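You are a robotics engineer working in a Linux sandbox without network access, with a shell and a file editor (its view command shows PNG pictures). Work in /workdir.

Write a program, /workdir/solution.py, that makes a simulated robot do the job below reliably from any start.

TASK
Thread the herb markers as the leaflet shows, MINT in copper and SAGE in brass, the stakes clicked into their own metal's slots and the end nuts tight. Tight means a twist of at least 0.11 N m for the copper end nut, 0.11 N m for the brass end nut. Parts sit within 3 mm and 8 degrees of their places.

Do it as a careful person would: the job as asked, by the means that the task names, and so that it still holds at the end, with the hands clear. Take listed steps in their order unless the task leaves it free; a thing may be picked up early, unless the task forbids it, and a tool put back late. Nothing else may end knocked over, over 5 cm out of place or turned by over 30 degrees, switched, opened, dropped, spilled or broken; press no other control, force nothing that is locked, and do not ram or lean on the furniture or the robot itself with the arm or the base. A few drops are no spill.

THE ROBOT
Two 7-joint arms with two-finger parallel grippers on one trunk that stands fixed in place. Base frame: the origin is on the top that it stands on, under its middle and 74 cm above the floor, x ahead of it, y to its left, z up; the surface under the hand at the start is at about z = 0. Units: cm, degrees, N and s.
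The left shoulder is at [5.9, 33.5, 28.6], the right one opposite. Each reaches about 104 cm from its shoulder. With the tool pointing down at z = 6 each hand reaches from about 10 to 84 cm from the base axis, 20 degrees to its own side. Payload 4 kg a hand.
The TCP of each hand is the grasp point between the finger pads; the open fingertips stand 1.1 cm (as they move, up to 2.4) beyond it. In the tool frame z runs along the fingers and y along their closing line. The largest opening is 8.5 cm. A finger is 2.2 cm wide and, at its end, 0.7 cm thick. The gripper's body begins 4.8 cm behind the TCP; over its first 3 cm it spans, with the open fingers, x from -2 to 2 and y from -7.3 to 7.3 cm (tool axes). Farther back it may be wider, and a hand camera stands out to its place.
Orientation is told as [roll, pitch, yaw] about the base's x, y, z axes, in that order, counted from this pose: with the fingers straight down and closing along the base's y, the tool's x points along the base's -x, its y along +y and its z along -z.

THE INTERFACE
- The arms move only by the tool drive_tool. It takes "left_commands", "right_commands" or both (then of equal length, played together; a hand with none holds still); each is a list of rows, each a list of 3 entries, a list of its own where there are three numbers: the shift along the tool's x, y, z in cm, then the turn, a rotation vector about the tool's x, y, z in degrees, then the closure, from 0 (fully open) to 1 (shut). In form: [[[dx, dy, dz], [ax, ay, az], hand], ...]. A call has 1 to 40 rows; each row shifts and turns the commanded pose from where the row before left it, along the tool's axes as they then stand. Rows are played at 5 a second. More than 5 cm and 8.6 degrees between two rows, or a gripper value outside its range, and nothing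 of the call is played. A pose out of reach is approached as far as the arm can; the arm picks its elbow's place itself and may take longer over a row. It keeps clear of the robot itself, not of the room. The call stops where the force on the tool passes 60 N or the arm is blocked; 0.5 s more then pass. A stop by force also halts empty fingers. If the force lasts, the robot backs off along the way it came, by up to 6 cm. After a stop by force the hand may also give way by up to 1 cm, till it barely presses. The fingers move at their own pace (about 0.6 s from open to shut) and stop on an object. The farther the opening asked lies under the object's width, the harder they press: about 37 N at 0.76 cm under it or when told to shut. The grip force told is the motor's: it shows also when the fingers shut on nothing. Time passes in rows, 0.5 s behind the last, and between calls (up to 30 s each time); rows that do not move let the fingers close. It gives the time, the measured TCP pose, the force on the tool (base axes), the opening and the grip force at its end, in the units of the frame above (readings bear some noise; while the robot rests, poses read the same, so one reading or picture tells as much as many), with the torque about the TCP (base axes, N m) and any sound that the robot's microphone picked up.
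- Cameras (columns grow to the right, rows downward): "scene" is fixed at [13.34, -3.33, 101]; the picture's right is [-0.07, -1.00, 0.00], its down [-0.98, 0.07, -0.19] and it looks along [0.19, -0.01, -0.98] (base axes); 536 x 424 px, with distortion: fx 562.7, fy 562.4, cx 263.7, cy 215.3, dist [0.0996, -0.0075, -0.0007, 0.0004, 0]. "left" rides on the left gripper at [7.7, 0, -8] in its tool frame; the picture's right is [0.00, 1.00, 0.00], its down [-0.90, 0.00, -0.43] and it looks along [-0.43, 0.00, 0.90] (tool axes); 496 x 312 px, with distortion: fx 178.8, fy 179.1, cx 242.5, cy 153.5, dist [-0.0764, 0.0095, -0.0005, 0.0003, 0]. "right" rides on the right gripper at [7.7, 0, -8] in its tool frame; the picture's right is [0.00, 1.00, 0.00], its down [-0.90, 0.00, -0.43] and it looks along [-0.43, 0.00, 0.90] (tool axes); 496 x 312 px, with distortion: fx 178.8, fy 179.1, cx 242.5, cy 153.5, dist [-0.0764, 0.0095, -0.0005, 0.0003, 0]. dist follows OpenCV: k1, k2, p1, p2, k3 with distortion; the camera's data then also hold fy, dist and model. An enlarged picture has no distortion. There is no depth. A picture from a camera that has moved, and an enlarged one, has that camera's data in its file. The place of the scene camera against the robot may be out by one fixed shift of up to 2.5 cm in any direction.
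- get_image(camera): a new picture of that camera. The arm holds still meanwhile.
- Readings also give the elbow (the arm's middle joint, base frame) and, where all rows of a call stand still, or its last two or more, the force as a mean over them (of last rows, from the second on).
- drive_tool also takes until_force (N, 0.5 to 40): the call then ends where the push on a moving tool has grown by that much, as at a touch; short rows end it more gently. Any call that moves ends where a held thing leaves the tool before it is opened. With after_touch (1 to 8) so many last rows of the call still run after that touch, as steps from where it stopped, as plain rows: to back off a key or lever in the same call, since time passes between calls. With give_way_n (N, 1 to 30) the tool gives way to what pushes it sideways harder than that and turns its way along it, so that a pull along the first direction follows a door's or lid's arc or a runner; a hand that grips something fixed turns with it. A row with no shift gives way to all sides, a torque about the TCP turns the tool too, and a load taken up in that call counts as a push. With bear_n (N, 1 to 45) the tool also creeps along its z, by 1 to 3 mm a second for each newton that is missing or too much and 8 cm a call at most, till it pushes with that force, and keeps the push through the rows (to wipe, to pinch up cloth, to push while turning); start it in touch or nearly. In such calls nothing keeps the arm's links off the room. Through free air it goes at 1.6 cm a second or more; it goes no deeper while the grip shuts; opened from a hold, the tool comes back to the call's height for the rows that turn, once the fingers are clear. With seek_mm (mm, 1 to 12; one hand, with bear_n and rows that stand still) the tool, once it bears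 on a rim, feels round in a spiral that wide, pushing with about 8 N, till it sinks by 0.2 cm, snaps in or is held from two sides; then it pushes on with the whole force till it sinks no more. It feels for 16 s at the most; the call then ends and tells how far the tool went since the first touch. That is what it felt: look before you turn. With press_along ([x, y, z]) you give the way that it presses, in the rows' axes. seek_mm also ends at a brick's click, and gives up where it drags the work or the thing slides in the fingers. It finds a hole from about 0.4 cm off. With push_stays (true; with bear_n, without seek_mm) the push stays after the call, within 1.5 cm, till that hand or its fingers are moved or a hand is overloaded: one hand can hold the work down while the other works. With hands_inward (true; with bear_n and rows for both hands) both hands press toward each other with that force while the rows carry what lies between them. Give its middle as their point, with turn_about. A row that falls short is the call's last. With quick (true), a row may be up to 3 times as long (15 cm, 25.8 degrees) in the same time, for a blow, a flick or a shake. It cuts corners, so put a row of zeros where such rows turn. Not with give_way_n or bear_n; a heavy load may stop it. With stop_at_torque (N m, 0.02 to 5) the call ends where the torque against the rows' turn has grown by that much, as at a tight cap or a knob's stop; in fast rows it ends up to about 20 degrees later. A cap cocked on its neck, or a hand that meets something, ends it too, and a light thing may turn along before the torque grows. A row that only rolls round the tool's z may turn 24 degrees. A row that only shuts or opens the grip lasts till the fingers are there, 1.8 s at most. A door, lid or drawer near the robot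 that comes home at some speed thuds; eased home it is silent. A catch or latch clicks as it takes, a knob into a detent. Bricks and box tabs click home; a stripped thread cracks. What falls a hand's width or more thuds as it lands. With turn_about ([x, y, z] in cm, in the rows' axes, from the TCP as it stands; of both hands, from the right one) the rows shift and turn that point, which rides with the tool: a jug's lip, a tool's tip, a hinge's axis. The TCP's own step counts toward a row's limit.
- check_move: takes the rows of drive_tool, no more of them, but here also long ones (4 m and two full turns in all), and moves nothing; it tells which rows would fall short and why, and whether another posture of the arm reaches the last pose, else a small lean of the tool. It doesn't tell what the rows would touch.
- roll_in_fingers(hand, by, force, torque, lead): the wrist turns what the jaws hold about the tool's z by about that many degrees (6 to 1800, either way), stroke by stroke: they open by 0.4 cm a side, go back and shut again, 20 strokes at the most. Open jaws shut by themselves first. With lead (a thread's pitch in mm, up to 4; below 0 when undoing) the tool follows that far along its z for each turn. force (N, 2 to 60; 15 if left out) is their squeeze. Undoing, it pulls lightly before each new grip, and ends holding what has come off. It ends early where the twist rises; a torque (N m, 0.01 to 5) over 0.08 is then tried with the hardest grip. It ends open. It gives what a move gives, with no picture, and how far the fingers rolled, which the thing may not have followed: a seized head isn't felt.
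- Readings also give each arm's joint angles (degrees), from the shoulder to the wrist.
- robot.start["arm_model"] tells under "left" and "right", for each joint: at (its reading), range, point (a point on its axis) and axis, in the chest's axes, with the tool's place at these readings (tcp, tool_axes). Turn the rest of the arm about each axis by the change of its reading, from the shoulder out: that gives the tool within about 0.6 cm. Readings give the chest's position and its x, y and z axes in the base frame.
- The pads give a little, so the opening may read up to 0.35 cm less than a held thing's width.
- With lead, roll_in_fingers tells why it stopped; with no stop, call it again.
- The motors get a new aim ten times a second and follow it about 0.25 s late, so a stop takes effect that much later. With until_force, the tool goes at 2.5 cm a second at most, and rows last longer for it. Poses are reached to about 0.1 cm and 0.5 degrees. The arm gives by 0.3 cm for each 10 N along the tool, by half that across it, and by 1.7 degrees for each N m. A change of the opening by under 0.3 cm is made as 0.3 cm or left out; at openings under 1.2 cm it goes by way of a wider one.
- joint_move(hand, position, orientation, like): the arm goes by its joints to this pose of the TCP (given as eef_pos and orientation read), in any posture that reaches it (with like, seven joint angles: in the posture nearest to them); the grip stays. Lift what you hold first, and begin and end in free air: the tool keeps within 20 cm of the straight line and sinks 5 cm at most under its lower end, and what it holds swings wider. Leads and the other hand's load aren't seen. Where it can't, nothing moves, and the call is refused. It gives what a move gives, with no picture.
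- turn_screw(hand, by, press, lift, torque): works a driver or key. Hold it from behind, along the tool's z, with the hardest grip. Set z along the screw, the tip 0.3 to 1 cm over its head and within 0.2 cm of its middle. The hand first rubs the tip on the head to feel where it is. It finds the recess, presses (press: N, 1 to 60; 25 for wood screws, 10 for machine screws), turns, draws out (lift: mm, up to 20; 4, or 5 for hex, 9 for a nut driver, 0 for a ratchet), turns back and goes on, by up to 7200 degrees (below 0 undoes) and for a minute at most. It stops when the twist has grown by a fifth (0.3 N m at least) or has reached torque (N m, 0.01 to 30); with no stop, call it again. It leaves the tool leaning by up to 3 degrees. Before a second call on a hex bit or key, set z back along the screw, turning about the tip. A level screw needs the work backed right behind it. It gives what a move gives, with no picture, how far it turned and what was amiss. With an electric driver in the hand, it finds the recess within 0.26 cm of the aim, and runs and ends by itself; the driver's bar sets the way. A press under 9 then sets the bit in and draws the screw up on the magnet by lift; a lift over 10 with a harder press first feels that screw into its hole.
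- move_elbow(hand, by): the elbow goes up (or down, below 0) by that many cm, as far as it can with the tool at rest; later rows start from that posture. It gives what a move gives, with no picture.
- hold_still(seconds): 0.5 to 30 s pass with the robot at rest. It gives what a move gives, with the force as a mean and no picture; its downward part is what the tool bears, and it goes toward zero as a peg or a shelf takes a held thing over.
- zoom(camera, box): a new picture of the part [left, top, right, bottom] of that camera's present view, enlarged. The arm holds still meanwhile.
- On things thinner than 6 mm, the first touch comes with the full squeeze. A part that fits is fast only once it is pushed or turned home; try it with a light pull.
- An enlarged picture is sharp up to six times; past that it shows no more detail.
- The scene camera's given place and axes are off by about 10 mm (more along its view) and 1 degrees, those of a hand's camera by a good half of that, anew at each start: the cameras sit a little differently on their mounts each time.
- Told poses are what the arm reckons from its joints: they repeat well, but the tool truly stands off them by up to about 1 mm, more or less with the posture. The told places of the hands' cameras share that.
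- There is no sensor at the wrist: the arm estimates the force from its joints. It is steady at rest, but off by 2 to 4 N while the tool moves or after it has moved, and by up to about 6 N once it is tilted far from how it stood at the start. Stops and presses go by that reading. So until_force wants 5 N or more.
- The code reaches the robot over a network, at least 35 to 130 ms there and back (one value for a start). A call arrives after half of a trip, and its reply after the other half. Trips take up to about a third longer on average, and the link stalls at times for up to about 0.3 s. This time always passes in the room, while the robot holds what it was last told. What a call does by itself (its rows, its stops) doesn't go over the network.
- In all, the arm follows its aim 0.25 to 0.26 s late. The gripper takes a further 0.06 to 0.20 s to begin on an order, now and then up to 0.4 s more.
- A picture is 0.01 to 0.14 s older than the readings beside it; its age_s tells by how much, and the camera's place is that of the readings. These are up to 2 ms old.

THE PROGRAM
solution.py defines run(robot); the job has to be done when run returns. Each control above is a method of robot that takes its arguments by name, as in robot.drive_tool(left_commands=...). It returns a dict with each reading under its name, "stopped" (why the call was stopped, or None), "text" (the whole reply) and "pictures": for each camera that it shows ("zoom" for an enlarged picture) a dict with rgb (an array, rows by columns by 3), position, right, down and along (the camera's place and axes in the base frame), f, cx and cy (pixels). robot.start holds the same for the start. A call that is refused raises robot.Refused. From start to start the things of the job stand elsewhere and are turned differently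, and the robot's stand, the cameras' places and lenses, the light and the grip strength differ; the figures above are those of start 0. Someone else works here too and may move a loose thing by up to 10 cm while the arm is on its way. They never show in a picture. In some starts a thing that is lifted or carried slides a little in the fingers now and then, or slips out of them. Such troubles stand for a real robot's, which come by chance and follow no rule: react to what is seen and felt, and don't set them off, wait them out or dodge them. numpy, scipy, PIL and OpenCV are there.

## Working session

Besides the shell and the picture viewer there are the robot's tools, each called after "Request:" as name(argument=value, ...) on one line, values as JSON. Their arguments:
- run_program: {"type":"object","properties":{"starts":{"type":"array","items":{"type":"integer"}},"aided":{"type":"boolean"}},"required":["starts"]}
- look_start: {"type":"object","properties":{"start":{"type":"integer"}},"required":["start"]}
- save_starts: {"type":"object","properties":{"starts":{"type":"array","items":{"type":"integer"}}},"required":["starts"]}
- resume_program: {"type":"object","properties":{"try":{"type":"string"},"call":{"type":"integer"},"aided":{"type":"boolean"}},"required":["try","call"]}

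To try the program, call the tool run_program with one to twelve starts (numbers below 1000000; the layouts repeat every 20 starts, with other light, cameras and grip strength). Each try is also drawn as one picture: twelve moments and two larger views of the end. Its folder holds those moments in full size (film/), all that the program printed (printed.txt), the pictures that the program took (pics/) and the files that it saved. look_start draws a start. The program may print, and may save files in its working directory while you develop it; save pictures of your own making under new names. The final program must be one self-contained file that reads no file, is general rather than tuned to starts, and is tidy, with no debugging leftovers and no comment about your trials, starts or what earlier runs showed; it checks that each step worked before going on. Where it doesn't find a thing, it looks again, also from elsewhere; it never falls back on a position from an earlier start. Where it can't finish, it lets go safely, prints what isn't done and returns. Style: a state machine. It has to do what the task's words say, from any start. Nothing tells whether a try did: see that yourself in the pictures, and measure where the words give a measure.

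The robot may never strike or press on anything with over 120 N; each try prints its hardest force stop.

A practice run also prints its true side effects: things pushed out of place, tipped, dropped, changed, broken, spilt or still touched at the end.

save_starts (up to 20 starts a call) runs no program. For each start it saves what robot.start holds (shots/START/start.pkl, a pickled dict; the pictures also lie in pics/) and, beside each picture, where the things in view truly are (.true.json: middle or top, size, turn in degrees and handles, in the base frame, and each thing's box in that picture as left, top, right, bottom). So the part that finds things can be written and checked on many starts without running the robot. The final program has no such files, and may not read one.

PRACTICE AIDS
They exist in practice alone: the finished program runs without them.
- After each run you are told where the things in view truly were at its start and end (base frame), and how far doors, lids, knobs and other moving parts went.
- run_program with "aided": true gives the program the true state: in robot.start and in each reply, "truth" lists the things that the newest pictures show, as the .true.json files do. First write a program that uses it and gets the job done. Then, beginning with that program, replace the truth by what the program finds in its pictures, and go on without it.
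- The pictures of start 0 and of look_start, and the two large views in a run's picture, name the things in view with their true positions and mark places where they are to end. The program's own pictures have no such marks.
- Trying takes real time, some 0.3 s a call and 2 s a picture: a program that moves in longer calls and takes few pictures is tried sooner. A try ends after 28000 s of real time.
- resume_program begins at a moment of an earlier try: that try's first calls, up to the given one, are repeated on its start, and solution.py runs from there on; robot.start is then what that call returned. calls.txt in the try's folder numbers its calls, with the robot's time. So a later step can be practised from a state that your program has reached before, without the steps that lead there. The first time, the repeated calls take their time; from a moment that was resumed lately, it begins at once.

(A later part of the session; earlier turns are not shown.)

```bash
cd /workdir && cat dev/j_parts.py dev/k_bench.py
```

```text
# ---------------------------------------------------------------- telling the small parts apart

def oval(half_x, half_y, first, last):
    angles = np.radians(np.linspace(first, last, 15))
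    return [*zip(half_x * np.cos(angles), half_y * np.sin(angles))]


STROKES = {
    "M": [[(-.45, -.45), (-.42, .45), (0, -.45), (.42, .45), (.45, -.45)]],
    "I": [[(0, -.45), (0, .45)]],
    "N": [[(-.35, -.45), (-.34, .45), (.34, -.45), (.35, .45)]],
    "T": [[(-.37, .44), (.37, .44)], [(0, .44), (0, -.45)]],
    "S": [[(.31, .3), (.2, .43), (0, .46), (-.21, .41), (-.3, .25), (-.21, .1), (.25, -.04), (.35, -.22), (.26, -.4),
           (0, -.46), (-.24, -.41), (-.35, -.28)]],
    "A": [[(-.41, -.45), (0, .47), (.41, -.45)], [(-.27, -.17), (.27, -.17)]],
    "G": [oval(.41, .45, 40, 320) + [(.42, -.28), (.42, -.05), (.1, -.05)]],
    "E": [[(.33, .44), (-.32, .44), (-.32, -.44), (.36, -.44)], [(-.32, 0), (.3, 0)]],
    "O": [oval(.42, .45, 0, 360)],
    "R": [[(-.38, -.45), (-.38, .44), (.1, .44), (.28, .37), (.33, .2), (.27, .04), (.1, -.04), (-.38, -.04)],
          [(.08, -.04), (.36, -.45)]],
    "hole": [oval(.2, .2, 0, 360), [(-.1, 0), (.1, 0)]],
}
DARK_MARKS = ("I", "N", "A", "O", "hole")
FACE_STEPS = np.linspace(-0.77, 0.77, 18)
FACES = [(X, Z), (Y, Z), (-X, Z), (-Y, Z), (Z, X), (-Z, X)]
FACE_POINTS = np.array([0.9 * out + grid(-FACE_STEPS, FACE_STEPS) @ [up, np.cross(up, out)] for out, up in FACES])
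UPENDINGS = [swing(Z, out).round() for out, _ in FACES]


def pattern(mark, blur):
    """A face's brightness at its sample points, with a mean of nought."""
    canvas = np.zeros((201, 201), np.uint8)
    cv2.polylines(canvas, [np.int32(np.round(100 + np.array(line) * (100, -100))) for line in STROKES[mark]], False, 255, 19)
    ink = sample(cv2.GaussianBlur(np.float32(canvas), (0, 0), 100 * blur), 100 + 100 * grid(FACE_STEPS, FACE_STEPS)[:, ::-1])
    return unit(ink - ink.mean()) * (-1 if mark in DARK_MARKS else 1)


PATTERNS = {mark: pattern(mark, 0.06) for mark in STROKES}
OUTSIDE_HOLE = np.interp(np.linalg.norm(grid(FACE_STEPS, FACE_STEPS), axis=1), (0.3, 0.45), (0.4, 1))


def faces_seen(frame, views):
    """Each view with a face of the cube that it shows, and that face's share of all that is shown."""
    rows = []
    for view, (k, (out, _)) in itertools.product(views, enumerate(FACES)):
        facing = unit(carry(inverse(frame), view.place) - 0.9 * out) @ out
        if facing > 0.17 and view.shows(carry(frame, FACE_POINTS[k, ::5])).mean() > 0.8:
            rows.append((view, k, np.sqrt(facing)))
    return [(view, k, weight / sum(row[2] for row in rows)) for view, k, weight in rows]


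def face_misses(frames, faces, letter):
    """For each pose of a lettered cube, what its marks leave unexplained in the colours of its faces."""
    rows = []
    for view, k, weight in faces:
        colours = view.colours(FACE_POINTS[k] @ frames[:, :3, :3].transpose(0, 2, 1) + frames[:, None, :3, 3])
        colours = colours - colours.mean(axis=1, keepdims=True)
        colours /= np.sqrt((colours ** 2).sum(axis=(1, 2), keepdims=True) + 500)
        mark = PATTERNS[letter if k < 4 else "hole"]
        ink = unit(np.maximum(mark @ colours, 0) + 1e-6)
        heed = np.sqrt(weight / 2) * (1 if k < 4 else OUTSIDE_HOLE[:, None])
        rows.append((heed * (colours - mark[:, None] * ink[:, None])).reshape(len(frames), -1))
    return np.hstack(rows) if rows else np.ones((len(frames), 1))


def align_cube(frame, views, letter, moves, rounds):
    """Moves a cube by the given small moves till its marks lie on the pictures'; gives its pose and match."""
    faces = faces_seen(frame, views)

    def moved(amounts):
        steps, frames = amounts @ moves, np.tile(frame, (len(amounts), 1, 1))
        frames[:, :3, :3] = Rotation.from_rotvec(steps[:, 3:], degrees=True).as_matrix() @ frame[:3, :3]
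        frames[:, :3, 3] += steps[:, :3]
        return frames

    for _ in range(rounds):
        misses = face_misses(moved(np.vstack([np.zeros(len(moves)), np.eye(len(moves)), -np.eye(len(moves))])), faces, letter)
        slopes = np.subtract(*np.split(misses[1:], 2)) / 2
        step = np.linalg.solve(slopes @ slopes.T + 2e-4 * np.eye(len(moves)), -slopes @ misses[0])
        frames = moved(np.outer((0, 0.5, 1, 2, 4), step))
        matches = 1 - (face_misses(frames, faces, letter) ** 2).sum(axis=1)
        frame = frames[matches.argmax()]
        if matches.max() - matches[0] < 3e-4:
            break
    return frame, float(matches.max())


def read_cube(views, seeds, letters, moves):
    """The letter, pose and match of the cube that fits best, starting from poses of its bare outline."""
    found = [(letter, seed @ pose(upending), 0) for seed in seeds for upending in UPENDINGS for letter in letters]
    for keep, rounds in ((len(found), 2), (8, 4), (3, 10)):
        found = sorted(((letter, *align_cube(frame, views, letter, moves, rounds)) for letter, frame, _ in found[:keep]),
                       key=lambda row: -row[2] - 0.01 * row[1][2, 2])
    return found[0]


def tint_of(rgb):
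    """A colour as a point whose angle is its hue and whose distance from nought is its strength."""
    red, green, blue = np.log(np.asarray(rgb) + 6)
    return np.array([red - (green + blue) / 2, 0.866 * (green - blue)])


def tint_at(views, point):
    discs = [shrunk(view, point, 0.7, 0.07).rgb for view in views]
    band = np.abs(np.hypot(*(np.indices(discs[0].shape[:2]) - len(discs[0]) // 2)) - 7.5) < 2
    return tint_of(np.median(np.vstack([disc[band] for disc in discs]), axis=0))


class Kind:
    """A sort of small part. Its frame lies in its middle, with z up its hole."""

    def __init__(self, name, shape, hue, strength, letter=None):
        self.name, self.shape, self.hue, self.strength, self.letter = name, shape, hue, strength, letter
        self.half, self.radius, self.hold = {CUBE: (0.9, 0.9, 0.2), GLASS: (0.6, 0.92, 0.3), NUT: (0.9, 0.84, 0.6)}[shape]
        self.reversible = shape is GLASS or letter in ("I", "N", "O")

    def unlike(self, tint):
        along, across = turn(Z, -self.hue)[:2, :2] @ tint - (self.strength, 0)
        return float(np.hypot(along / (0.08 + 0.22 * self.strength), across / (0.07 + 0.05 * self.strength)))

    def depth(self, up):
        """How far the part reaches below its middle, with the way up given in its own axes."""
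        up = np.abs(up)
        if self.letter:
            return self.half * up.sum(axis=-1)
        return self.half * up[..., 2] + self.radius * np.hypot(up[..., 0], up[..., 1])

    def righted(self, frame, up):
        """The frame, turned over if the part looks the same both ways and its z then comes nearer to up."""
        return frame @ pose(turn(X, 180)) if self.reversible and frame[:3, 2] @ up < 0 else frame


CUBES = {letter: Kind(f"{letter} bead", CUBE, hue, strength, letter) for letter, hue, strength in (
    ("M", 0, 0.73), ("A", 35, 0.93), ("I", 54, 1.0), ("G", 131, 0.53), ("T", 179, 0.84), ("E", 217, 0.75),
    ("S", 271, 0.54), ("N", 323, 0.34), ("O", 0, 0.0), ("R", 217, 0.1))}
GLASS_BEAD = Kind("glass bead", GLASS, 127, 0.26)
NUTS = {"copper": Kind("copper end nut", NUT, 25, 0.7), "brass": Kind("brass end nut", NUT, 50, 0.83)}
KINDS = [*CUBES.values(), GLASS_BEAD, *NUTS.values()]


def tiltings(tilts, step):
    """Rotations that tip z by each of the angles in all directions, about a step apart."""
    return [turn(turn(Z, side) @ X, tilt) for tilt in tilts
            for side in np.linspace(0, 360, max(int(360 * np.sin(np.radians(tilt)) / step), 1), endpoint=False)]


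LEVEL_CUBES = list(turn(Z, np.arange(0, 90, 4.5)))
TIPPED_CUBES = [tip @ spin for tip in tiltings((22, 33, 44), 11) for spin in turn(Z, np.arange(0, 90, 10.0))]
LYING_ROUNDS, TIPPED_ROUNDS = tiltings([90], 10), tiltings((25, 35, 45, 60), 10)
FREE_MOVES = np.diag([0.03, 0.03, 0.05, 2, 2, 2])
LEVEL_MOVES = FREE_MOVES[[0, 1, 2, 5]]
CUBE_MATCH, ROUND_MATCH = 0.78, 0.42


def recognise(views, point, tint, floors):
    """The kind and pose of the part near a point and whether it lies level, or None if there is no such thing.

    Floors are the heights of what it may lie on; where there are several, it may lean from one on to another.
    """
    kinds = sorted(KINDS, key=lambda kind: kind.unlike(tint))[:3]
    small = [shrunk(view, point, 3.0, 0.04) for view in views]

    def seeds(shape, rotations, rise, level, most):
        return [seed for floor in (floors if level else floors[:1]) for seed in search_plane(
            shape, views, point[:2] - 2.8, point[:2] + 2.8, floor + rise, rotations, 0.06, most, 0.2)]

    def cube(level):
        starts = seeds(PLAIN_CUBE, LEVEL_CUBES, 0.85, True, 3) if level else seeds(PLAIN_CUBE, TIPPED_CUBES, 1.2, False, 6)
        letter, frame, match = read_cube(small, starts, [kind.letter for kind in kinds if kind.letter],
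                                         LEVEL_MOVES if level else FREE_MOVES)
        return match - CUBE_MATCH - 0.03 * (not level), CUBES[letter], frame, level

    def round_part(level):
        kind, lean = next(kind for kind in kinds if not kind.letter), 0.01 if level else 8
        starts = (seeds(kind.shape, [np.eye(3)], kind.half, True, 2) + seeds(kind.shape, LYING_ROUNDS, kind.radius, True, 2)
                  if level else seeds(kind.shape, TIPPED_ROUNDS, kind.half + 0.35, False, 4))
        frame, match = best_fit(kind.shape, starts, views, (0.3, 0.3, 0.15, lean, lean, 8), (0.1, 0.07, 0.05, 0.04), np.eye(3))
        kind = min((other for other in KINDS if other.shape is kind.shape),
                   key=lambda other: other.unlike(tint_at(views, frame[:3, 3])))
        return match - ROUND_MATCH - 0.1 * (not level), kind, frame, level

    for reader in [cube] + [round_part] * any(not kind.letter for kind in kinds):
        found = reader(True)
        if len(floors) > 1 or found[0] < 0.05:
            found = max(found, reader(False), key=lambda row: row[0])
        if found[0] > 0 and found[1].unlike(tint_at(views, found[2][:3, 3])) < 3.5:
            return found[1:]
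    return None


def follow(kind, frame, view):
    """The part's pose, if the view shows it close to a pose and at the same height."""
    shifts, turns = np.arange(-0.5, 0.51, 0.05), np.arange(-6, 7, 3) if kind.letter else [0]
    found = search_steps(kind.shape, [frame], view, grid(shifts, shifts, [0], [0], [0], turns), pose(place=frame[:3, 3]))
    found, share = fit(kind.shape, found, [view], (0.1, 0.1, 0.02, 0.01, 0.01, 3), (0.08, 0.05, 0.04), np.eye(3))
    return found if share > 0.35 and kind.unlike(tint_at([view], found[:3, 3])) < 6 else None


def in_fingers(kind, frame, view, leeway):
    """The pose of a held part. Unless it seems to have shifted by over the leeway, it is taken not to have slid."""
    axes = view.tool[:3, :3]
    steady, steady_share = fit(kind.shape, frame, [view], (0.2, 0.04, 0.01, 0.01, 0.01, 0.01), (0.15, 0.1, 0.06, 0.04, 0.03), axes)
    steps = grid(np.arange(-0.96, 1, 0.04), [0], np.arange(-0.9, 1, 0.1), [0], np.arange(-30, 33, 5), [0])
    seed = search_steps(kind.shape, [frame], view, steps, pose(axes, frame[:3, 3]), 2.6, 0.03)
    sight = unit(seed[:3, 3] - view.place)
    slid, share = best_fit(kind.shape, [shifted(seed, far * sight) for far in (-0.6, -0.3, 0, 0.3, 0.6)], [view],
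                           (0.2, 0.04, 0.2, 0.5, 3, 0.5), (0.06, 0.04, 0.03), axes)
    if max(share, steady_share) < 0.35:
        return None
    still = np.linalg.norm((steady - frame)[:3, 3]) < leeway
    alike = np.linalg.norm(np.cross((slid - steady)[:3, 3], sight)) < 0.08 and turn_between(slid, steady) < 8
    return steady if (still and alike) or steady_share > share - (0.2 if still else -0.02) else slid


# ---------------------------------------------------------------- the stakes

LYING, ON_RAILS = np.column_stack([Y, Z, X]), 2.8
STAKE_SKIN = np.vstack([grid((-0.3, 0.3), [0], np.linspace(-5.5, -0.6, 12)), grid((-0.5, 0.5), [0], (0.3, 0.6, 0.9)),
                        grid([0], [0], np.linspace(2, 9, 12))])
STAKE_ENDS = np.outer((-BLADE, ROD_TIP), Z)


def metal_of(frame, views):
    return "copper" if yellowness(np.vstack([view.colours(carry(frame, STAKE_SKIN)) for view in views])) < 0.5 else "brass"


def lying_stakes(views, low, high, height, yaws, cm_per_pixel, most):
    """Likely poses of stakes at a height. On the rails their blades lie flat; lower down they may have rolled."""
    spins = (0,) if height == ON_RAILS else (0, 60, 120)
    return [seed for spin in spins for seed in search_plane(
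        STAKE, views, low, high, height, turn(Z, yaws) @ LYING @ turn(Z, spin), cm_per_pixel, most, 2.5)]


def stakes_in(view, low, high, wanted, heights):
    """The poses of the stakes that lie in a view, by their metals."""
    stakes = {}
    for height in heights:
        if not set(wanted) <= set(stakes):
            found = [fit(STAKE, seed, [view], (0.5, 0.5, 0.5, 0.01, 0.01, 3), (0.3, 0.2, 0.2), np.eye(3))
                     for seed in lying_stakes([view], low, high, height, np.arange(0, 360, 3), 0.17, 5)]
            for frame, share in sorted(found, key=lambda pair: -pair[1]):
                if share * view.shows(carry(frame, STAKE_SKIN)).mean() > 0.7:
                    stakes.setdefault(metal_of(frame, [view]), frame)
    return {metal: frame for metal, frame in stakes.items() if metal in wanted}


def locate_stake(metal, guess, views):
    """The exact pose of a lying stake from close views, or None."""
    yaws, middle = heading(guess[:3, 2]) + np.arange(-6, 6.1, 1.5), guess[:2, 3]
    found = [fit(STAKE, seed, views, (0.5, 1, 0.5, 6, 3, 15), (0.3, 0.2, 0.1, 0.05)) for height in (ON_RAILS, 1.7, 0.9)
             for seed in lying_stakes(views, middle - 11, middle + 11, height, yaws, 0.1, 2)]
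    found = [(frame, share) for frame, share in found if share > 0.45 and metal_of(frame, views) == metal]
    return max(found, key=lambda pair: pair[1])[0] if found else None


def offered_stake(frame, giver_view, taker_view):
    """The pose of a stake that is held by its collar, as both hands' cameras see it, or None."""
    collar, axes = carry(frame, Z * COLLAR / 2), giver_view.tool[:3, :3]
    shifts = np.arange(-0.8, 0.81, 0.1)
    steps = grid(shifts, [0], shifts, [0], np.arange(-20, 20.1, 0.5), [0])
    seed = search_steps(STAKE, [frame], taker_view, steps, pose(axes, collar), 8.0, 0.06)
    found, share = best_fit(STAKE, [frame, seed], [giver_view, taker_view], (0.3, 0.3, 0.3, 4, 4, 4), (0.2, 0.1, 0.06, 0.04),
                            about=collar)
    return found if share > 0.35 else None


def hanging_stake(frame, view):
    """The pose of a stake that is held by its rod, or None. It may have slid along the rod and swung between the pads."""
    steps = grid([0], [0], np.arange(-0.6, 1.6, 0.1), [0], np.arange(-15, 15.1, 0.25), [0])
    pads = view.tool @ pose(place=0.5 * Z)
    seed = search_steps(STAKE, [frame], view, steps, pads, 4.5)
    found, share = best_fit(STAKE, [frame, seed], [view], (0.001, 0.02, 0.1, 0.5, 3, 8), (0.06, 0.04, 0.03, 0.02),
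                            pads[:3, :3], pads[:3, 3])
    return found if share > 0.35 else None


def on_axis(kind, frame, view):
    """The pose of a part on its rod, or of a stake (no kind) in its slot, if the view shows it at or just above a pose."""
    shape, turns = (kind.shape, np.arange(-45, 45, 3) if kind.letter else [0]) if kind else (STAKE, [0])
    shifts = (-0.05, 0, 0.05)
    seed = search_steps(shape, [frame], view, grid(shifts, shifts, np.arange(-0.1, 0.8, 0.1), [0], [0], turns), frame)
    found, share = best_fit(shape, [seed, frame], [view], (0.03, 0.03, 0.1, 0.5, 0.5, 3), (0.08, 0.05, 0.04))
    coloured = kind is None or kind.unlike(tint_at([view], found[:3, 3])) < 6
    return found if share > 0.35 and coloured else None


# ---------------------------------------------------------------- what is known of the bench

WORKSPACE = [TABLE, Block.between((-50, 55, 0), (100, 90, 150))]
UNKNOWN = Block.between((10, -70, 0), (70, 70, 20))


class Spot:
    """Something bead-sized. Its kind and pose are known once it has been looked at closely."""

    def __init__(self, place, tint, contrast=1.0):
        self.place, self.tint, self.faintness = place, tint, max(1 - contrast / 0.3, 0)
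        self.kind = self.frame = None
        self.looks, self.grasps = [], []

    def doubt(self, kind):
        """How unlikely it is that a closer look will show this kind of part."""
        return kind.unlike(self.tint) + 1.5 * self.faintness + 1.2 * len(self.looks)

    def block(self):
        if self.kind is None:
            return Block(pose(place=self.place), (0, 0, 0), 1.35)
        if self.kind.letter:
            return Block(self.frame, (0.8, 0.8, 0.8), 0.25)
        return Block(self.frame, (0, 0, self.kind.half - 0.5), self.kind.radius + 0.15)


class Bench:
    """The things on the table; it tells the rig what is in the way of its arms and cameras."""

    def __init__(self, rig):
        self.rig, self.jig, self.leaflet, self.back_wall, self.cloths = rig, None, [], [], []
        self.boards, self.stakes, self.stacks, self.spots = {}, {}, {}, []
        rig.things = {"workspace": WORKSPACE, "unknown": [UNKNOWN]}

    def seat(self, metal):
        return self.jig @ pose(place=(SLOT_OFFSET if metal == "copper" else -SLOT_OFFSET, 0, 0))

    def stack_height(self, metal):
        return COLLAR + sum(2 * kind.half for kind in self.stacks[metal])

    def board_blocks(self, spare=0.0):
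        return [Block.between((-x - spare, -y - spare, -5), (x + spare, y + spare, 0), self.boards[side])
                for side, (x, y) in BOARD_HALVES.items()]

    def publish(self):
        rails = [Block.between((x - 0.7, -1.3, 0), (x + 0.7, 8.7, 1.9), self.boards["right"]) for x in (4.5, -5.0)]
        jig = [Block.between((-8.15, -3.35, -JIG_TOP), (8.15, 3.35, 0), self.jig),
               Block.between((-9, -4.7, -JIG_TOP), (9, 4.7, 0.6 - JIG_TOP), self.jig)]
        things = {"workspace": WORKSPACE + self.back_wall, "boards": self.board_blocks(0.25), "rails": rails,
                  "jig": jig, "leaflet": self.leaflet, "cloths": self.cloths, **{spot: [spot.block()] for spot in self.spots}}
        for metal, frame in self.stakes.items():
            things[metal] = [Block.between((-0.7, -0.1, -BLADE), (0.7, 0.1, 0), frame, 0.2),
                             Block.between((0, 0, 0), (0, 0, ROD_TIP), frame, 0.45), Block(frame @ pose(place=Z * 0.6), (0, 0, 0), 1.2)]
        for metal in self.stacks:
            things[metal] = [Block.between((0, 0, 0), (0, 0, ROD_TIP - 0.2), self.seat(metal), 0.3),
                             Block.between((-1, -1, 0), (1, 1, self.stack_height(metal)), self.seat(metal))]
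        self.rig.things = things
        self.rig.screens = [Block.between((-7.9, -3.1, -JIG_TOP), (7.9, 3.1, -0.15), self.jig), *self.leaflet,
                            *(block for metal in self.stacks for block in things[metal])]

    def edge_distance(self, points):
        """How far points lie outside the nearer board, seen from above."""
        flat = np.asarray(points) * (1, 1, 0) - 2.5 * Z
        return np.min([block.distance(flat) for block in self.board_blocks()], axis=0)

    def floors(self, point):
        """The heights of what a part at this place may lie on."""
        if point[2] > JIG_TOP:
            return [JIG_TOP]
        outside = self.edge_distance(point)
        return [0.0] if outside > 1.7 else [BOARD_TOP] if outside < -0.6 else [0.0, BOARD_TOP]

    # --- taking in pictures

    def find_fixtures(self, overviews, wide_views):
        jig, share = find_level(JIG, overviews, (8, -35), (60, 35), JIG_TOP, np.arange(0, 180, 3))
        if share < 0.65:
            raise Setback("the jig is not to be seen")
        self.jig = copper_first(jig, overviews)
        if not self.find_surroundings(overviews, wide_views):
            raise Setback("a board or the leaflet is not to be seen")

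    def find_surroundings(self, overviews, wide_views):
        """Finds the boards, the leaflet and the cloths; tells whether they were to be seen."""
        boards = {side: find_board(side, overviews) for side in HANDS}
        leaflet, contrast = find_leaflet(wide_views)
        if min(share for _, share in boards.values()) < 0.6 or contrast < 0.08:
            return False
        self.boards = {side: frame for side, (frame, _) in boards.items()}
        self.leaflet = [Block.between((0, -21, 0), (20, 21, 30.6), leaflet, 0.5)]
        self.back_wall = [Block.between((leaflet[0, 3] + 18, -150, 0), (150, 150, 150))]
        self.publish()
        self.cloths = [Heaps(overviews + wide_views, self.rig.screens + self.board_blocks())]
        self.publish()
        return True

    def track_jig(self, view):
        """Follows the jig in a new picture; gives how far a corner of it has moved."""
        jig, share = fit(JIG, self.jig, [view], (0.3, 0.3, 0.001, 0.001, 0.001, 1), (0.25, 0.12, 0.06, 0.04))
        if share < JIG_MATCH:
            jig, share = find_level(JIG, [view], self.jig[:2, 3] - 22, self.jig[:2, 3] + 22, JIG_TOP, np.arange(0, 180, 3))
            if share < 0.5:
                return None
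            jig = copper_first(jig, [view])
        moved = np.linalg.norm(carry(jig, JIG_CORNERS) - carry(self.jig, JIG_CORNERS), axis=1).max()
        self.jig = jig
        self.publish()
        return moved

    def track_boards(self, view):
        for side, (x, y) in BOARD_HALVES.items():
            if view.shows(carry(self.boards[side], grid((-x, 0, x), (-y, 0, y), [0]))).mean() > 0.7:
                frame, share = find_board(side, [view])
                if share > 0.7:
                    self.boards[side] = frame

    def take_in(self, view, middle, stake_heights):
        """Brings the loose things up to date from an overview round a place."""
        low, high = np.maximum(middle[:2] - 32, LOW), np.minimum(middle[:2] + 32, HIGH)
        missing = [metal for metal in WORDS if metal not in self.stacks]
        if missing:
            self.stakes = {metal: frame for metal, frame in self.stakes.items()
                           if not view.shows(carry(frame, STAKE_SKIN)).all()}
            self.stakes.update(stakes_in(view, low, high, missing, stake_heights))
            self.publish()
        solid = self.rig.blocks(but=("workspace", "boards", *self.spots))
        fresh = []
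        for place, colour, contrast in spots_in(view, low, high, 1.6):
            floor = max(self.floors(place))
            place = place + (view.place - place) * (floor + 1.2 - place[2]) / (view.place[2] - place[2]) - 0.3 * Z
            if min(block.distance(place + 0.6 * Z) for block in solid) > 0.45:
                fresh.append(Spot(place, tint_of(colour), contrast))
        for place, colour, _ in spots_in(view, self.jig[:2, 3] - 12, self.jig[:2, 3] + 12, JIG_TOP + 0.9):
            x, y, _ = np.abs(carry(inverse(self.jig), place))
            if x < 7.5 and y < 2.8 and np.hypot(x - SLOT_OFFSET, y) > 1.7:
                fresh.append(Spot(place, tint_of(colour), 0.0))
        kept = []
        for spot in self.spots:
            twins = [new for new in fresh if np.linalg.norm(new.place - spot.place) < 1.3]
            slanted = angle_between(view.place - spot.place, Z) > 24
            if twins and np.linalg.norm(twins[0].tint - spot.tint) < 0.25:
                fresh = [new for new in fresh if new not in twins]
                spot.faintness = min(spot.faintness, twins[0].faintness)
                kept.append(spot)
            elif not view.shows(spot.place + grid((-2, 0, 2), (-2, 0, 2), [0])).all():
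                kept.append(spot)
            elif slanted and np.linalg.norm(tint_at([view], spot.place + 0.3 * Z) - spot.tint) < 0.3:
                kept.append(spot)
        lying = [block for metal in self.stakes for block in self.rig.things[metal]]
        self.spots = [spot for spot in kept + fresh if all(block.distance(spot.place + Z) > 1.5 for block in lying)]
        self.publish()

    def likeliest(self, kind, patience):
        """The spot to try for a kind of part; with more patience, less likely ones are looked at, and more often."""
        known = [spot for spot in self.spots if spot.kind is kind]
        if known:
            return min(known, key=lambda spot: len(spot.grasps))
        open_spots = [spot for spot in self.spots if spot.kind is None and spot.doubt(kind) < 2.3 + patience]
        return min(open_spots, key=lambda spot: spot.doubt(kind), default=None)

    def identify(self, spot, views):
        floors = self.floors(spot.place)
        found = recognise(views, spot.place, spot.tint, floors)
        if found:
            spot.kind, frame, level = found
            depth = spot.kind.depth(frame[2, :3])
            if level:
                frame[2, 3] = min(floors, key=lambda floor: abs(floor + depth - frame[2, 3] - 0.1)) + depth
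            spot.frame, spot.place = spot.kind.righted(frame, Z), frame[:3, 3]
            self.spots = [other for other in self.spots if other is spot or np.linalg.norm(other.place - spot.place) > 2.0]
            self.publish()

    def add(self, spot):
        self.spots.append(spot)
        self.publish()

    def remove(self, spot):
        self.spots = [other for other in self.spots if other is not spot]
        self.publish()

    def free_places(self, near):
        """Places where a part can be put down and picked up again from straight above, with their costs."""
        places = grid(np.arange(14, 50, 2.0), np.arange(-42, 43, 2.0), [0.0])
        outside = self.edge_distance(places)
        places[outside < 0, 2] = BOARD_TOP
        room = np.min([block.distance(places + Z) for block in self.rig.blocks(but=("workspace", "boards"))], axis=0)
        from_jig = self.rig.things["jig"][0].distance(places + Z)
        from_arms = np.min([np.linalg.norm((places - arm.shoulder)[:, :2], axis=1) for arm in self.rig.arms.values()], axis=0)
        costs = np.linalg.norm((places - near)[:, :2], axis=1) / 25 + np.maximum(5 - room, 0) / 2 + np.maximum(9 - from_jig, 0) / 3
        costs += np.maximum(3.5 - np.abs(outside), 0) / 2 + np.maximum(14 - TRUNK[1].distance(places + Z), 0) / 4
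        costs[(room < 2.6) | (np.abs(outside) < 2.2) | (from_arms < 28)] = np.inf
        chosen = []
        while len(chosen) < 24 and np.isfinite(costs.min()):
            chosen.append((costs.min(), places[costs.argmin()]))
            costs[np.linalg.norm(places - chosen[-1][1], axis=1) < 4.5] = np.inf
        return chosen
```

```bash
cd /workdir && cat dev/l_plan.py dev/g_shapes.py dev/e_fit.py
```

```text
# ---------------------------------------------------------------- planning grasps

Grasp = collections.namedtuple("Grasp", "cost tool hover posture opening width held")
LEANS = np.arange(-25.0, 61.0, 5.0)
LEANING_UPS = np.column_stack([np.sin(np.radians(LEANS)), 0 * LEANS, -np.cos(np.radians(LEANS))])
APPROACH, LIFT = 6.0, 7.0
WIDEST = 1.9


def padded_hand(*gaps):
    """The hand at several openings, with room to spare round all but its pads."""
    balls = np.unique(np.vstack([hand_balls(gap) for gap in gaps]), axis=0)
    return balls + np.outer(balls[:, 3] > 0, (0, 0, 0, 0.5))


def readiness(kind, held, width):
    """How far a held part is tilted, as a share of what threading allows; infinite if it is held too low or crookedly."""
    held = kind.righted(held, -Z)
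    tips = carry(inverse(held), grid((-PAD_HALF, PAD_HALF), (-width / 2, width / 2), [fingertip(width)]))
    if tips[:, 2].min() < 0.05 - kind.half or width > WIDEST:
        return np.inf
    return angle_between(held[:3, 2], -Z) / (8 if kind.shape is NUT else 18)


def landings(kind, held, width):
    """For each lean of the tool, the cost of putting a held part down like that, and the TCP's height for it."""
    ups = LEANING_UPS @ held[:3, :3]
    upright = np.abs(ups[:, 2]) if kind.reversible else ups[:, 2]
    lying = np.abs(ups[:, :2]).max(axis=1) if kind.letter else np.linalg.norm(ups[:, :2], axis=1)
    tilts = np.degrees(np.arccos(np.clip([upright, lying], -1, 1)))
    costs = np.where(tilts <= 20, (tilts / 12) ** 2 + [[0], [8]], 14 + tilts / 10).min(axis=0)
    resting = kind.depth(ups) - LEANING_UPS @ held[:3, 3]
    pads = PAD_HALF * np.abs(LEANING_UPS[:, 0]) - fingertip(width) * LEANING_UPS[:, 2]
    drops = np.maximum(pads + 0.15 - resting, 0.03)
    return costs + (LEANS / 45) ** 2 + 2 * drops + 12 * (drops > 0.6), resting + drops


def stake_balls(held):
    return np.column_stack([carry(held, np.linspace(*STAKE_ENDS, 14)), np.full(14, 0.7)])


def stake_landings(held):
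    lowest = (LEANING_UPS @ stake_balls(held)[:, :3].T).min(axis=1)
    return 6 * np.abs(LEANING_UPS @ held[:3, 2]), 1.0 - lowest


def prospect(kind, held, width):
    """What it will cost to get a part that is held like this on to its rod."""
    tilt = readiness(kind, held, width)
    return 3 * tilt if tilt < 0.7 else 4 + landings(kind, held, width)[0].min()


def pinches(kind, frame):
    """Closing lines for the fingers: each with the part's width, its axes once squeezed, and a cost."""
    axes = frame[:3, :3]
    if kind.letter:
        lines = [(sign * axis, 2 * kind.half) for axis in axes.T for sign in (1, -1)]
    else:
        level = unit(np.cross(axes[:, 2], Z) + 1e-3 * np.cross(axes[:, 2], X))
        lines = [(line, 2 * kind.radius) for line in turn(axes[:, 2], np.arange(0, 360, 15)) @ level]
        lines += [(sign * axes[:, 2], 2 * kind.half) for sign in (1, -1)]
    for line, width in lines:
        slope = abs(angle_between(line, Z) - 90)
        for share in ((1, 0.5, 0) if kind.letter and slope > 10 else (1,)) if slope < 42 else ():
            levelled = unit(line * (1, 1, share))
            yield levelled, width, swing(line, levelled) @ axes, slope * (0.06 - 0.04 * share)
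        for askew in (-30, -15, 15, 30, 45) if kind.letter and slope < 10 else ():
            crooked = turn(Z, askew) @ line
            yield crooked, 2 * kind.half * np.abs(crooked @ axes).sum(), axes, 10


def plan_grasp(rig, hand, spot):
    """The grasp of a part that promises the least trouble, or None."""
    kind, options = spot.kind, []
    for line, width, axes, cost in pinches(kind, spot.frame):
        down = unit(line * line[2] - Z)
        for lean in np.arange(-30, 61, 5):
            rotation = np.column_stack([np.cross(line, down), line, down]) @ turn(Y, lean)
            held = pose(rotation.T @ axes, (0, 0, fingertip(width) - kind.hold))
            repeats = sum(turn_between(pose(rotation), tool) < 35 for tool in spot.grasps)
            own = cost + (lean / 50) ** 2 + 3 * repeats
            outlook = min(prospect(kind, shifted(held, x * X), width) for x in (-0.4, 0, 0.4))
            options.append((own + outlook, own, rotation, axes, width))
    near = {name: [block for block in blocks if block.distance(spot.place) < (16 if isinstance(name, Spot) else 40)]
            for name, blocks in rig.things.items() if name is not spot}
    floors = near.pop("workspace") + near.pop("boards")
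    unsure = [block for other in list(near) if isinstance(other, Spot) and not other.kind for block in near.pop(other)]
    things = [block for blocks in near.values() for block in blocks] + rig.robot_blocks(hand)
    best = Grasp(np.inf, *[None] * 6)
    for bound, own, rotation, axes, width in sorted(options, key=lambda option: option[0]):
        if bound >= best.cost:
            break
        tool = pose(rotation, spot.place - rotation[:, 2] * (fingertip(width) - kind.hold))
        posture, strain = rig.posture(hand, [tool @ pose(place=-APPROACH * Z), tool, shifted(tool, LIFT * Z)])
        if bound + strain >= best.cost:
            continue
        for spare in (1.6, 0.8):
            offsets = grid((0, 0.4, -0.4, 0.7, -0.7), kind.hold + np.array([0, 0.3, 0.6, -0.35] if kind.letter else [0, 0.3, -0.2]))
            helds = [pose(rotation.T @ axes, (x, 0, fingertip(width) - depth)) for x, depth in offsets]
            tools = np.array([pose(axes, spot.place) @ inverse(held) for held in helds])
            balls = np.concatenate([place_balls(tools, padded_hand(width + spare, width))] + [
                place_balls(tools @ pose(place=-back * Z), padded_hand(width + spare)) for back in (1.2, 3, APPROACH)], axis=1)
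            over_floor, room, leeway = clearance(balls, floors), clearance(balls, things), clearance(balls, unsure)
            costs = (own + strain + 0.8 * (spare < 1) + np.abs(offsets[:, 0]) + np.abs(offsets[:, 1] - kind.hold)
                     + 6 * np.maximum(0.28 - over_floor, 0) + 1.5 * np.maximum(1 - np.minimum(room, leeway), 0)
                     + 15 * (leeway < 0.05) + 1.5 * (offsets[:, 1] < 0))
            for k in np.flatnonzero((over_floor > 0.1) & (room > 0.05)):
                cost = costs[k] + prospect(kind, helds[k], width)
                if cost < best.cost:
                    best = Grasp(cost, tools[k], tools[k] @ pose(place=-APPROACH * Z), posture, width + spare, width, helds[k])
    return best if best.tool is not None else None


def righting_strain(rig, hand, kind, part):
    """What it will cost to take a lying part from the side of its top, so that it can be stood up."""
    costs = [8.0]
    for yaw in heading(part[:3, 2]) + np.array([0, 180] if kind.reversible else [0]):
        for rotation in (downward(yaw + 180, -25), downward(yaw, 55)):
            tools = [pose(rotation, part[:3, 3] - rotation[:, 2] * back) for back in (2.2 + APPROACH, 2.2)]
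            if rig.hand_room(hand, tools, 3.4, ("workspace", "boards"), NO_LOAD).min() > 0.8:
                costs.append(rig.posture(hand, tools)[1])
    return min(costs)


def plan_set_down(rig, bench, hand, kind, held, width):
    """Tool poses above and at a free place for a part (as upright as can be) or a stake (as flat), and a posture."""
    costs, heights = landings(kind, held, width) if kind else stake_landings(held)
    hand_shape, strains, best = padded_hand(width, width + 1.4), {}, (np.inf, None, None)
    floors, things = rig.things["workspace"] + rig.things["boards"], rig.blocks(but=("workspace", "boards"))
    pairs = [(cost + far, k, place) for far, place in bench.free_places(rig.tool(hand)[:3, 3]) for k, cost in enumerate(costs)]
    for rank, (bound, k, place) in enumerate(sorted(pairs, key=lambda pair: pair[0])):
        if bound + rank / 50 >= best[0]:
            break
        rotations = [downward(yaw, LEANS[k]) for yaw in range(0, 360, 30)]
        lying = kind and abs((rotations[0] @ held[:3, 2])[2]) < 0.7
        tools = [pose(rotation, place - (rotation @ held[:3, 3]) * (1, 1, 0) + heights[k] * Z) for rotation in rotations]
        rooms = clearance(place_balls(tools, np.vstack([hand_shape, rig.loads[hand]])), things + rig.robot_blocks(hand))
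        for tool, over_floor, room in zip(tools, clearance(place_balls(tools, hand_shape), floors), rooms):
            if over_floor > 0.1 and room > 0.3:
                poses, key = [shifted(tool, LIFT * Z), tool], (*place, round(heading((tool @ held)[:3, 2])))
                posture, strain = rig.posture(hand, poses)
                cost = bound + max(1.5 - room, 0) + strain
                if lying and cost < best[0]:
                    if key not in strains:
                        strains[key] = righting_strain(rig, hand, kind, tool @ held)
                    cost += strains[key]
                best = min(best, (cost, poses, posture), key=lambda row: row[0])
    if best[1] is None:
        raise OutOfReach("there is no place to put it down")
    return best[1:]


def rod_grasps(held):
    """The poses, in a held stake's frame, from which the other hand can take its rod end on, closing across the blade."""
    holder = [block.moved(inverse(held)) for block in hand_blocks(3.5)]
    grasps = [pose(np.column_stack([-side * X, side * Y, -Z]), Z * (ROD_TIP + PALM + 0.6)) for side in (1, -1)]
    return [grasp for grasp in grasps if clearance(place_balls(grasp, hand_balls(2.5)), holder).min() > 0.3]


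def plan_stake_grasp(rig, hand, metal, stake):
    """Tool poses above and at the collar of a lying stake, and a posture."""
    options = []
    for side, lean in itertools.product((1, -1), (0, 10, -10, 18, -18, 30, -30)):
        line = side * unit(np.cross(Z, stake[:3, 2]))
        down = unit(np.cross(line, stake[:3, 2])) * side
        rotation = np.column_stack([np.cross(line, down), line, down]) @ turn(Y, lean)
        depth = 0.6 - PAD_HALF * abs(np.sin(np.radians(lean))) * 0.8
        tool = pose(rotation, carry(stake, Z * COLLAR / 2) - rotation[:, 2] * (fingertip(1.8) - depth))
        tools = [tool @ pose(place=-LIFT * Z), tool, shifted(tool, LIFT * Z)]
        room = clearance(place_balls(tools[:2], padded_hand(1.8, 3.2)), rig.blocks(but=(metal,)) + rig.robot_blocks(hand))
        if room.min() > 0.05 and all(rod_grasps(shifted(inverse(tool) @ stake, x * X)) for x in (-0.3, 0.3)):
            options.append((abs(lean) / 15 + 2 * (side < 0), tools))
    return rig.choose(hand, options)


def plan_hand_over(rig, giver, held):
    """The giver's pose and posture for offering a stake's rod, and the taker's grasp in the stake's frame."""
    taker, side, best = OTHER[giver], rig.arms[giver].side, (np.inf, None)
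    spins = np.array([0, 180]) - heading(held[1, :3])
    for z, x, y, yaw, tilt, spin, grasp in itertools.product(
            (23, 28, 33), (27, 33, 39), (6, 14, 22), (0, 25, -25), (35, 50), spins, rod_grasps(held)):
        stake = pose(turn(Z, yaw) @ turn(X, side * tilt) @ turn(Z, spin), (x, side * y, z))
        giving, taking = stake @ inverse(held), [stake @ grasp @ pose(place=-9 * Z), stake @ grasp]
        if giving[2, 2] > 0 or best[0] < 1 + z / 50:
            continue
        room = min(clearance(place_balls(giving, np.vstack([hand_balls(3.5), stake_balls(held)])), rig.blocks()).min(),
                   clearance(place_balls(taking, hand_balls(2.5)), rig.blocks()).min())
        if room > 2.5:
            posture, strain = rig.posture(giver, [giving, giving @ pose(place=-APPROACH * Z)])
            if strain + z / 50 < best[0]:
                cost = strain + rig.posture(taker, taking)[1] + z / 50
                best = min(best, (cost, (giving, posture, grasp)), key=lambda pair: pair[0])
    if best[1] is None:
        raise OutOfReach("there is no place to hand the stake over")
    return best[1]


# ---------------------------------------------------------------- the things of the kit

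WORDS = {"copper": "MINT", "brass": "SAGE"}
JIG_TOP, SLOT_OFFSET = 7.4, 4.5
BLADE, COLLAR, ROD_TIP = 6.2, 1.2, 10.4


def jig_shape():
    """The top of the jig; x runs along the slots."""
    edges = [rectangle(7.985, 3.18, step=0.53)]
    for side, half in itertools.product((1, -1), ((1.977, 1.576), (0.77, 0.2))):
        edges.append(rectangle(*half, middle=(side * SLOT_OFFSET, 0), step=0.23))
    return Shape(edges)


def stake_shape():
    """From the collar's underside, z runs up the rod and x across the blade."""
    width, thick = 0.69, 0.11
    out, end = turn(Y, np.linspace(90, 270, 11)) @ Z, (width - BLADE) * Z
    edges = [ring(0.89, COLLAR - 0.12, (1, 0), (0.7, 0.7)), ring(0.78, COLLAR, (0, 1))]
    for face in (Y, -Y):
        edges += [crease(width * side + thick * face - 0.1 * Z, width * side + thick * face + end, face, side, 0.37)
                  for side in (X, -X)]
        edges.append(np.hstack([end + thick * face + width * out, np.cross(Y, out), np.tile(face, (len(out), 1)), out]))
    collar, arc = [(0.6, 0), (0.78, 0), (0.86, 0.03), (0.89, 0.13), (0.89, 0.45)], np.radians([0, 25, 50, 75, 89])
    skins = [lathe(collar + [(0.89, 0.75), (0.89, COLLAR - 0.12)]),
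             lathe([(0.24, z) for z in np.linspace(COLLAR + 0.5, ROD_TIP - 0.5, 18)]),
             lathe(np.column_stack([0.25 * np.cos(arc), ROD_TIP - 0.25 + 0.25 * np.sin(arc)]), 8),
             np.array([np.hstack([end + y * Y + width * out, out]) for y in np.linspace(-0.07, 0.07, 8)])]
    return Shape(edges, skins, [Block.between((-0.6, -0.6, 0.08), (0.6, 0.6, 1.0))])


def cube_shape(holes):
    edges = [ring(0.31, side * 0.9, (0, side), count=12) for side in holes]
    for a, b in itertools.combinations(np.vstack([np.eye(3), -np.eye(3)]), 2):
        if a @ b == 0:
            along = 0.8 * np.cross(a, b)
            edges.append(crease(0.88 * (a + b) - along, 0.88 * (a + b) + along, a, b, 0.22))
    return Shape(edges)


def glass_shape():
    heights = np.linspace(-1, 1, 7)
    edges = [edge for side in (1, -1) for edge in (ring(0.715, side * 0.62, (0, side), (0.87, 0.5 * side), 24),
                                                   ring(0.3, side * 0.62, (0, side), count=14))]
    return Shape(edges, [lathe(np.column_stack([0.925 - 0.16 * heights ** 2, 0.62 * heights]))])


def nut_shape():
    arc = np.radians(np.linspace(20, 88, 7))
    skins = [lathe([(0.81, z) for z in np.linspace(-0.9, 0.24, 7)]),
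             lathe(np.column_stack([0.77 * np.cos(arc), 0.28 + 0.645 * np.sin(arc)]))]
    return Shape([ring(0.82, -0.9, (0, -1), (1, 0), 24), ring(0.81, 0.24, (1, 0), (0.6, 0.8), 24)], skins,
                 [Block.between((-0.55, -0.55, -0.8), (0.55, 0.55, 0.55))])


JIG, STAKE, GLASS, NUT = jig_shape(), stake_shape(), glass_shape(), nut_shape()
CUBE, PLAIN_CUBE = cube_shape((1, -1)), cube_shape(())


# ---------------------------------------------------------------- fitting outlines to pictures

def crease(a, b, face, other=None, step=0.2):
    """Rows of point, direction and the two faces' normals along a straight edge."""
    a, b = np.array(a, float), np.array(b, float)
    count = max(int(np.linalg.norm(b - a) / step), 1)
    points = a + np.outer((np.arange(count) + 0.7) / (count + 0.4), b - a)
    return np.hstack([points, np.tile([*unit(b - a), *face, *(face if other is None else other)], (count, 1))])


def rectangle(half_x, half_y, z=0.0, middle=(0, 0), step=0.2):
    corners = np.array([(1, 1, 0), (-1, 1, 0), (-1, -1, 0), (1, -1, 0)]) * (half_x, half_y, 0) + (*middle, z)
    return np.vstack([crease(corners[i - 1], corners[i], Z, step=step) for i in range(4)])


def ring(radius, z, face, other=None, count=20):
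    """A round edge about the z axis; the faces' normals are given as outward and upward parts."""
    out = turn(Z, (np.arange(count) + 0.5) * 360 / count) @ X
    normals = [out * n[0] + Z * n[1] for n in (face, face if other is None else other)]
    return np.hstack([out * radius + Z * z, np.cross(Z, out), *normals])


def lathe(profile, count=28):
    """Points and normals of the smooth skin that a profile of radius and height sweeps about z, foot first."""
    profile = np.array(profile, float)
    slope = unit(np.gradient(profile, axis=0))
    out = (turn(Z, np.linspace(0, 360, count + 1)) @ X)[None]
    points = out * profile[:, None, :1] + Z * profile[:, None, 1:]
    return np.concatenate([points, out * slope[:, None, 1:] - Z * slope[:, None, :1]], axis=-1)


class Shape:
    """The edges and smooth skins of a thing, and the blocks of it that may hide them."""

    def __init__(self, edges, skins=(), screens=()):
        self.edges, self.skins, self.screens = np.vstack(edges), skins, screens

    def outline(self, eye):
        """The points and directions of the lines that show from a place in the thing's own axes."""
        e = self.edges
        rays = unit(eye - e[:, :3])
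        rows = [e[np.maximum((rays * e[:, 6:9]).sum(axis=1), (rays * e[:, 9:]).sum(axis=1)) > 0.12, :6]]
        for skin in self.skins:
            facing = ((eye - skin[..., :3]) * skin[..., 3:]).sum(axis=-1)
            for a, b in ((np.s_[:-1], np.s_[1:]), (np.s_[:, :-1], np.s_[:, 1:])):
                cross = facing[a] * facing[b] < 0
                share = (facing[a][cross] / (facing[a][cross] - facing[b][cross]))[:, None]
                limb = skin[a][cross] * (1 - share) + skin[b][cross] * share
                rows.append(np.hstack([limb[:, :3], unit(np.cross(limb[:, 3:], eye - limb[:, :3]))]))
        rows = np.vstack(rows)
        for screen in self.screens:
            rows = rows[~screen.hides(eye, rows[:, :3])]
        return rows[:, :3], rows[:, 3:]

    def drawn(self, frame, view):
        """The outline's points that the view shows, with their pixels and their normals in the picture."""
        points, along = self.outline(carry(inverse(frame), view.place))
        shown = view.shows(carry(frame, points))
        points, along = points[shown], along[shown]
        at = view.project(carry(frame, points))
        tangents = unit(view.project(carry(frame, points + 0.01 * along)) - at)
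        return points, at, tangents[:, ::-1] * (1, -1)


BINS = 12


def edge_maps(view):
    """For each direction, how clearly an edge crosses it at each pixel, from 0 to 1."""
    image = cv2.GaussianBlur(view.rgb, (0, 0), 0.7)
    dx, dy = (cv2.Sobel(image, cv2.CV_32F, *order) / 8 for order in ((1, 0), (0, 1)))
    xx, yy, xy = (dx * dx).sum(axis=2), (dy * dy).sum(axis=2), (dx * dy).sum(axis=2)
    total = xx + yy + 1e-6
    faint = 2.5 * np.sqrt(np.median(total)) + 0.04 * cv2.GaussianBlur(image.max(axis=2), (0, 0), 3) + 0.5
    seen = ndimage.binary_erosion(view.seen, iterations=2)
    clear = total / (total + faint ** 2) * seen
    angles = np.arange(BINS) * np.pi / BINS
    return np.stack([clear * (((c * c * xx + 2 * c * s * xy + s * s * yy) / total) ** 3 - 0.25)
                     for c, s in zip(np.cos(angles), np.sin(angles))]).astype(np.float32) / 0.75


def bins_of(normals):
    return np.round(np.arctan2(normals[:, 1], normals[:, 0]) * BINS / np.pi).astype(int) % BINS


def search_plane(shape, views, low, high, height, rotations, cm_per_pixel, most=1, apart=3.0):
    """The likeliest poses of a thing whose origin lies in a patch of a level plane, best first."""
    scores = 0
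    for view in views:
        above = from_above(view, low, high, height, cm_per_pixel)
        (columns, rows), (u0, v0) = above.size, above.size // 2
        maps = np.pad(edge_maps(above), ((0, 0), (v0, v0), (u0, u0)))
        layers = np.zeros((len(rotations), rows, columns), np.float32)
        for rotation, layer in zip(rotations, layers):
            _, at, normals = shape.drawn(pose(rotation, above.plane[v0, u0]), above)
            for (u, v), k in zip(np.round(at).astype(int), bins_of(normals)):
                layer += maps[k, v:v + rows, u:u + columns] / len(at)
        scores = scores + layers
    found = []
    for _ in range(most):
        k, v, u = np.unravel_index(scores.argmax(), scores.shape)
        found.append(pose(rotations[k], above.plane[v, u]))
        near = np.linalg.norm(above.plane - above.plane[v, u], axis=-1) < apart
        for rotation, layer in zip(rotations, scores):
            if np.trace(rotation.T @ rotations[k]) > 2.96:
                layer[near] = -1
    return found


def search_steps(shape, frames, view, steps, pivot, size=2.4, cm_per_pixel=0.04):
    """The best pose that one of the steps along a pivot's axes (a shift, then a turn) makes of one of the frames."""
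    turns = pivot[:3, :3] @ Rotation.from_rotvec(steps[:, 3:], degrees=True).as_matrix()
    places, shown = carry(pivot, steps[:, :3]), shape.drawn(frames[0], view)[0]
    small = shrunk(view, carry(frames[0], shown.mean(axis=0) if len(shown) else np.zeros(3)), size, cm_per_pixel)
    maps = edge_maps(small)
    scores = np.tile(-0.02 * (steps ** 2 / np.maximum(steps ** 2, 1e-9).max(axis=0)).sum(axis=1), (len(frames), 1))
    for frame, row in zip(frames, scores):
        points, _, normals = shape.drawn(frame, small)
        for point, k in zip(carry(inverse(pivot) @ frame, points), bins_of(normals)):
            u, v = np.clip(np.round(small.project(places + turns @ point)), 0, small.size - 1).astype(int).T
            row += maps[k, v, u] / len(points)
    k, best = np.unravel_index(scores.argmax(), scores.shape)
    return pose(turns[best], places[best]) @ inverse(pivot) @ frames[k]


def edges_near(shape, frame, view, reach):
    """For each outline point, the edge in the picture within so many pixels across it."""
    points, at, normals = shape.drawn(frame, view)
    if not len(points):
        return points, normals, np.zeros(0), np.zeros(0), np.zeros(0)
    steps = np.arange(-np.ceil(reach) - 2, np.ceil(reach) + 2.1, 0.5)
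    lines = at[:, None] + steps[:, None] * normals[:, None]
    beside = (normals[:, ::-1] * (1, -1))[:, None] * np.clip(0.035 * view.scale(frame[:3, 3]), 1, 3)
    profile = sum(sample(view.smooth, lines + k * beside) for k in (-1, -0.5, 0, 0.5, 1)) / 5
    slope, steps = np.linalg.norm(profile[:, 4:] - profile[:, :-4], axis=-1) / 2, steps[2:-2]
    peaks = (slope[:, 1:-1] >= slope[:, :-2]) & (slope[:, 1:-1] > slope[:, 2:])
    faint = 1.5 + 0.02 * profile.max(axis=-1).mean(axis=1)
    merit = peaks * np.sqrt(slope[:, 1:-1]) * np.exp(-(steps[1:-1] / reach) ** 2)
    rows, k = np.arange(len(points)), merit.argmax(axis=1) + 1
    before, top, after = slope[rows, k - 1], slope[rows, k], slope[rows, k + 1]
    offsets = steps[k] + 0.25 * (before - after) / np.minimum(before - 2 * top + after, -1e-6)
    clear = top ** 2 / (top ** 2 + faint ** 2) * peaks.any(axis=1)
    return points, normals, (at * normals).sum(axis=1) + offsets, clear, offsets


def fit(shape, frame, views, freedom, reaches=(0.15, 0.1, 0.06, 0.04), axes=None, about=None, eye=None):
    """Moves a pose till the outline lies on the edges in all views, looking ever less far (in cm) for them.

    Freedom is how far it may be off along the axes and about a point (its own, if none are given).
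    With an eye, that camera's error is found as well. Gives the pose and the share of the outline that fits.
    """
    pivot = pose(frame[:3, :3] if axes is None else axes, frame[:3, 3] if about is None else about)
    own, first_error = inverse(pivot) @ frame, np.eye(4) if eye is None else eye.error
    spread = np.concatenate([freedom, [0.8, 0.8, 0.8, 1, 1, 1] if eye else []])
    spread = spread * np.resize([1, 1, 1] + [np.pi / 180] * 3, len(spread))
    state = np.zeros(len(spread))

    def placed(values):
        if eye:
            eye.error = first_error @ nudge(values[6:])
        return pivot @ nudge(values[:6]) @ own

    for reach in reaches:
        pixels = [max(reach * view.scale(frame[:3, 3]), 2.0) for view in views]
        found = [edges_near(shape, placed(state), view, px) for view, px in zip(views, pixels)]
        trust = np.concatenate([f[3] * min(1.0, 40 / max(len(f[3]), 1)) for f in found])
        widths = np.concatenate([np.full(len(f[3]), px / 3) for f, px in zip(found, pixels)])

        def misses(values):
            at = placed(values)
            return np.concatenate([(v.project(carry(at, f[0])) * f[1]).sum(axis=1) - f[2] for v, f in zip(views, found)])

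        slopes = np.column_stack([(misses(state + 1e-4 * e) - misses(state)) / 1e-4 for e in np.eye(len(state))])
        for _ in range(4):
            miss = misses(state)
            weighted = slopes.T * trust / (1 + (miss / widths) ** 2) ** 2 / widths ** 2
            state = state - np.linalg.solve(weighted @ slopes + np.diag(spread ** -2.0),
                                            weighted @ miss + state / spread ** 2)
    frame = placed(state)
    return frame, float(np.mean([agreement(shape, frame, view) for view in views]))


def best_fit(shape, seeds, *arguments, **options):
    return max((fit(shape, seed, *arguments, **options) for seed in seeds), key=lambda pair: pair[1])


def agreement(shape, frame, view, within=0.025):
    """The share of the outline that has an edge on it."""
    pixels = max(within * view.scale(frame[:3, 3]), 1.0)
    clear, offsets = edges_near(shape, frame, view, 2.5 * pixels)[3:]
    return float((clear * np.exp(-(offsets / pixels) ** 2 / 2)).sum() / max(len(clear), 8))
```

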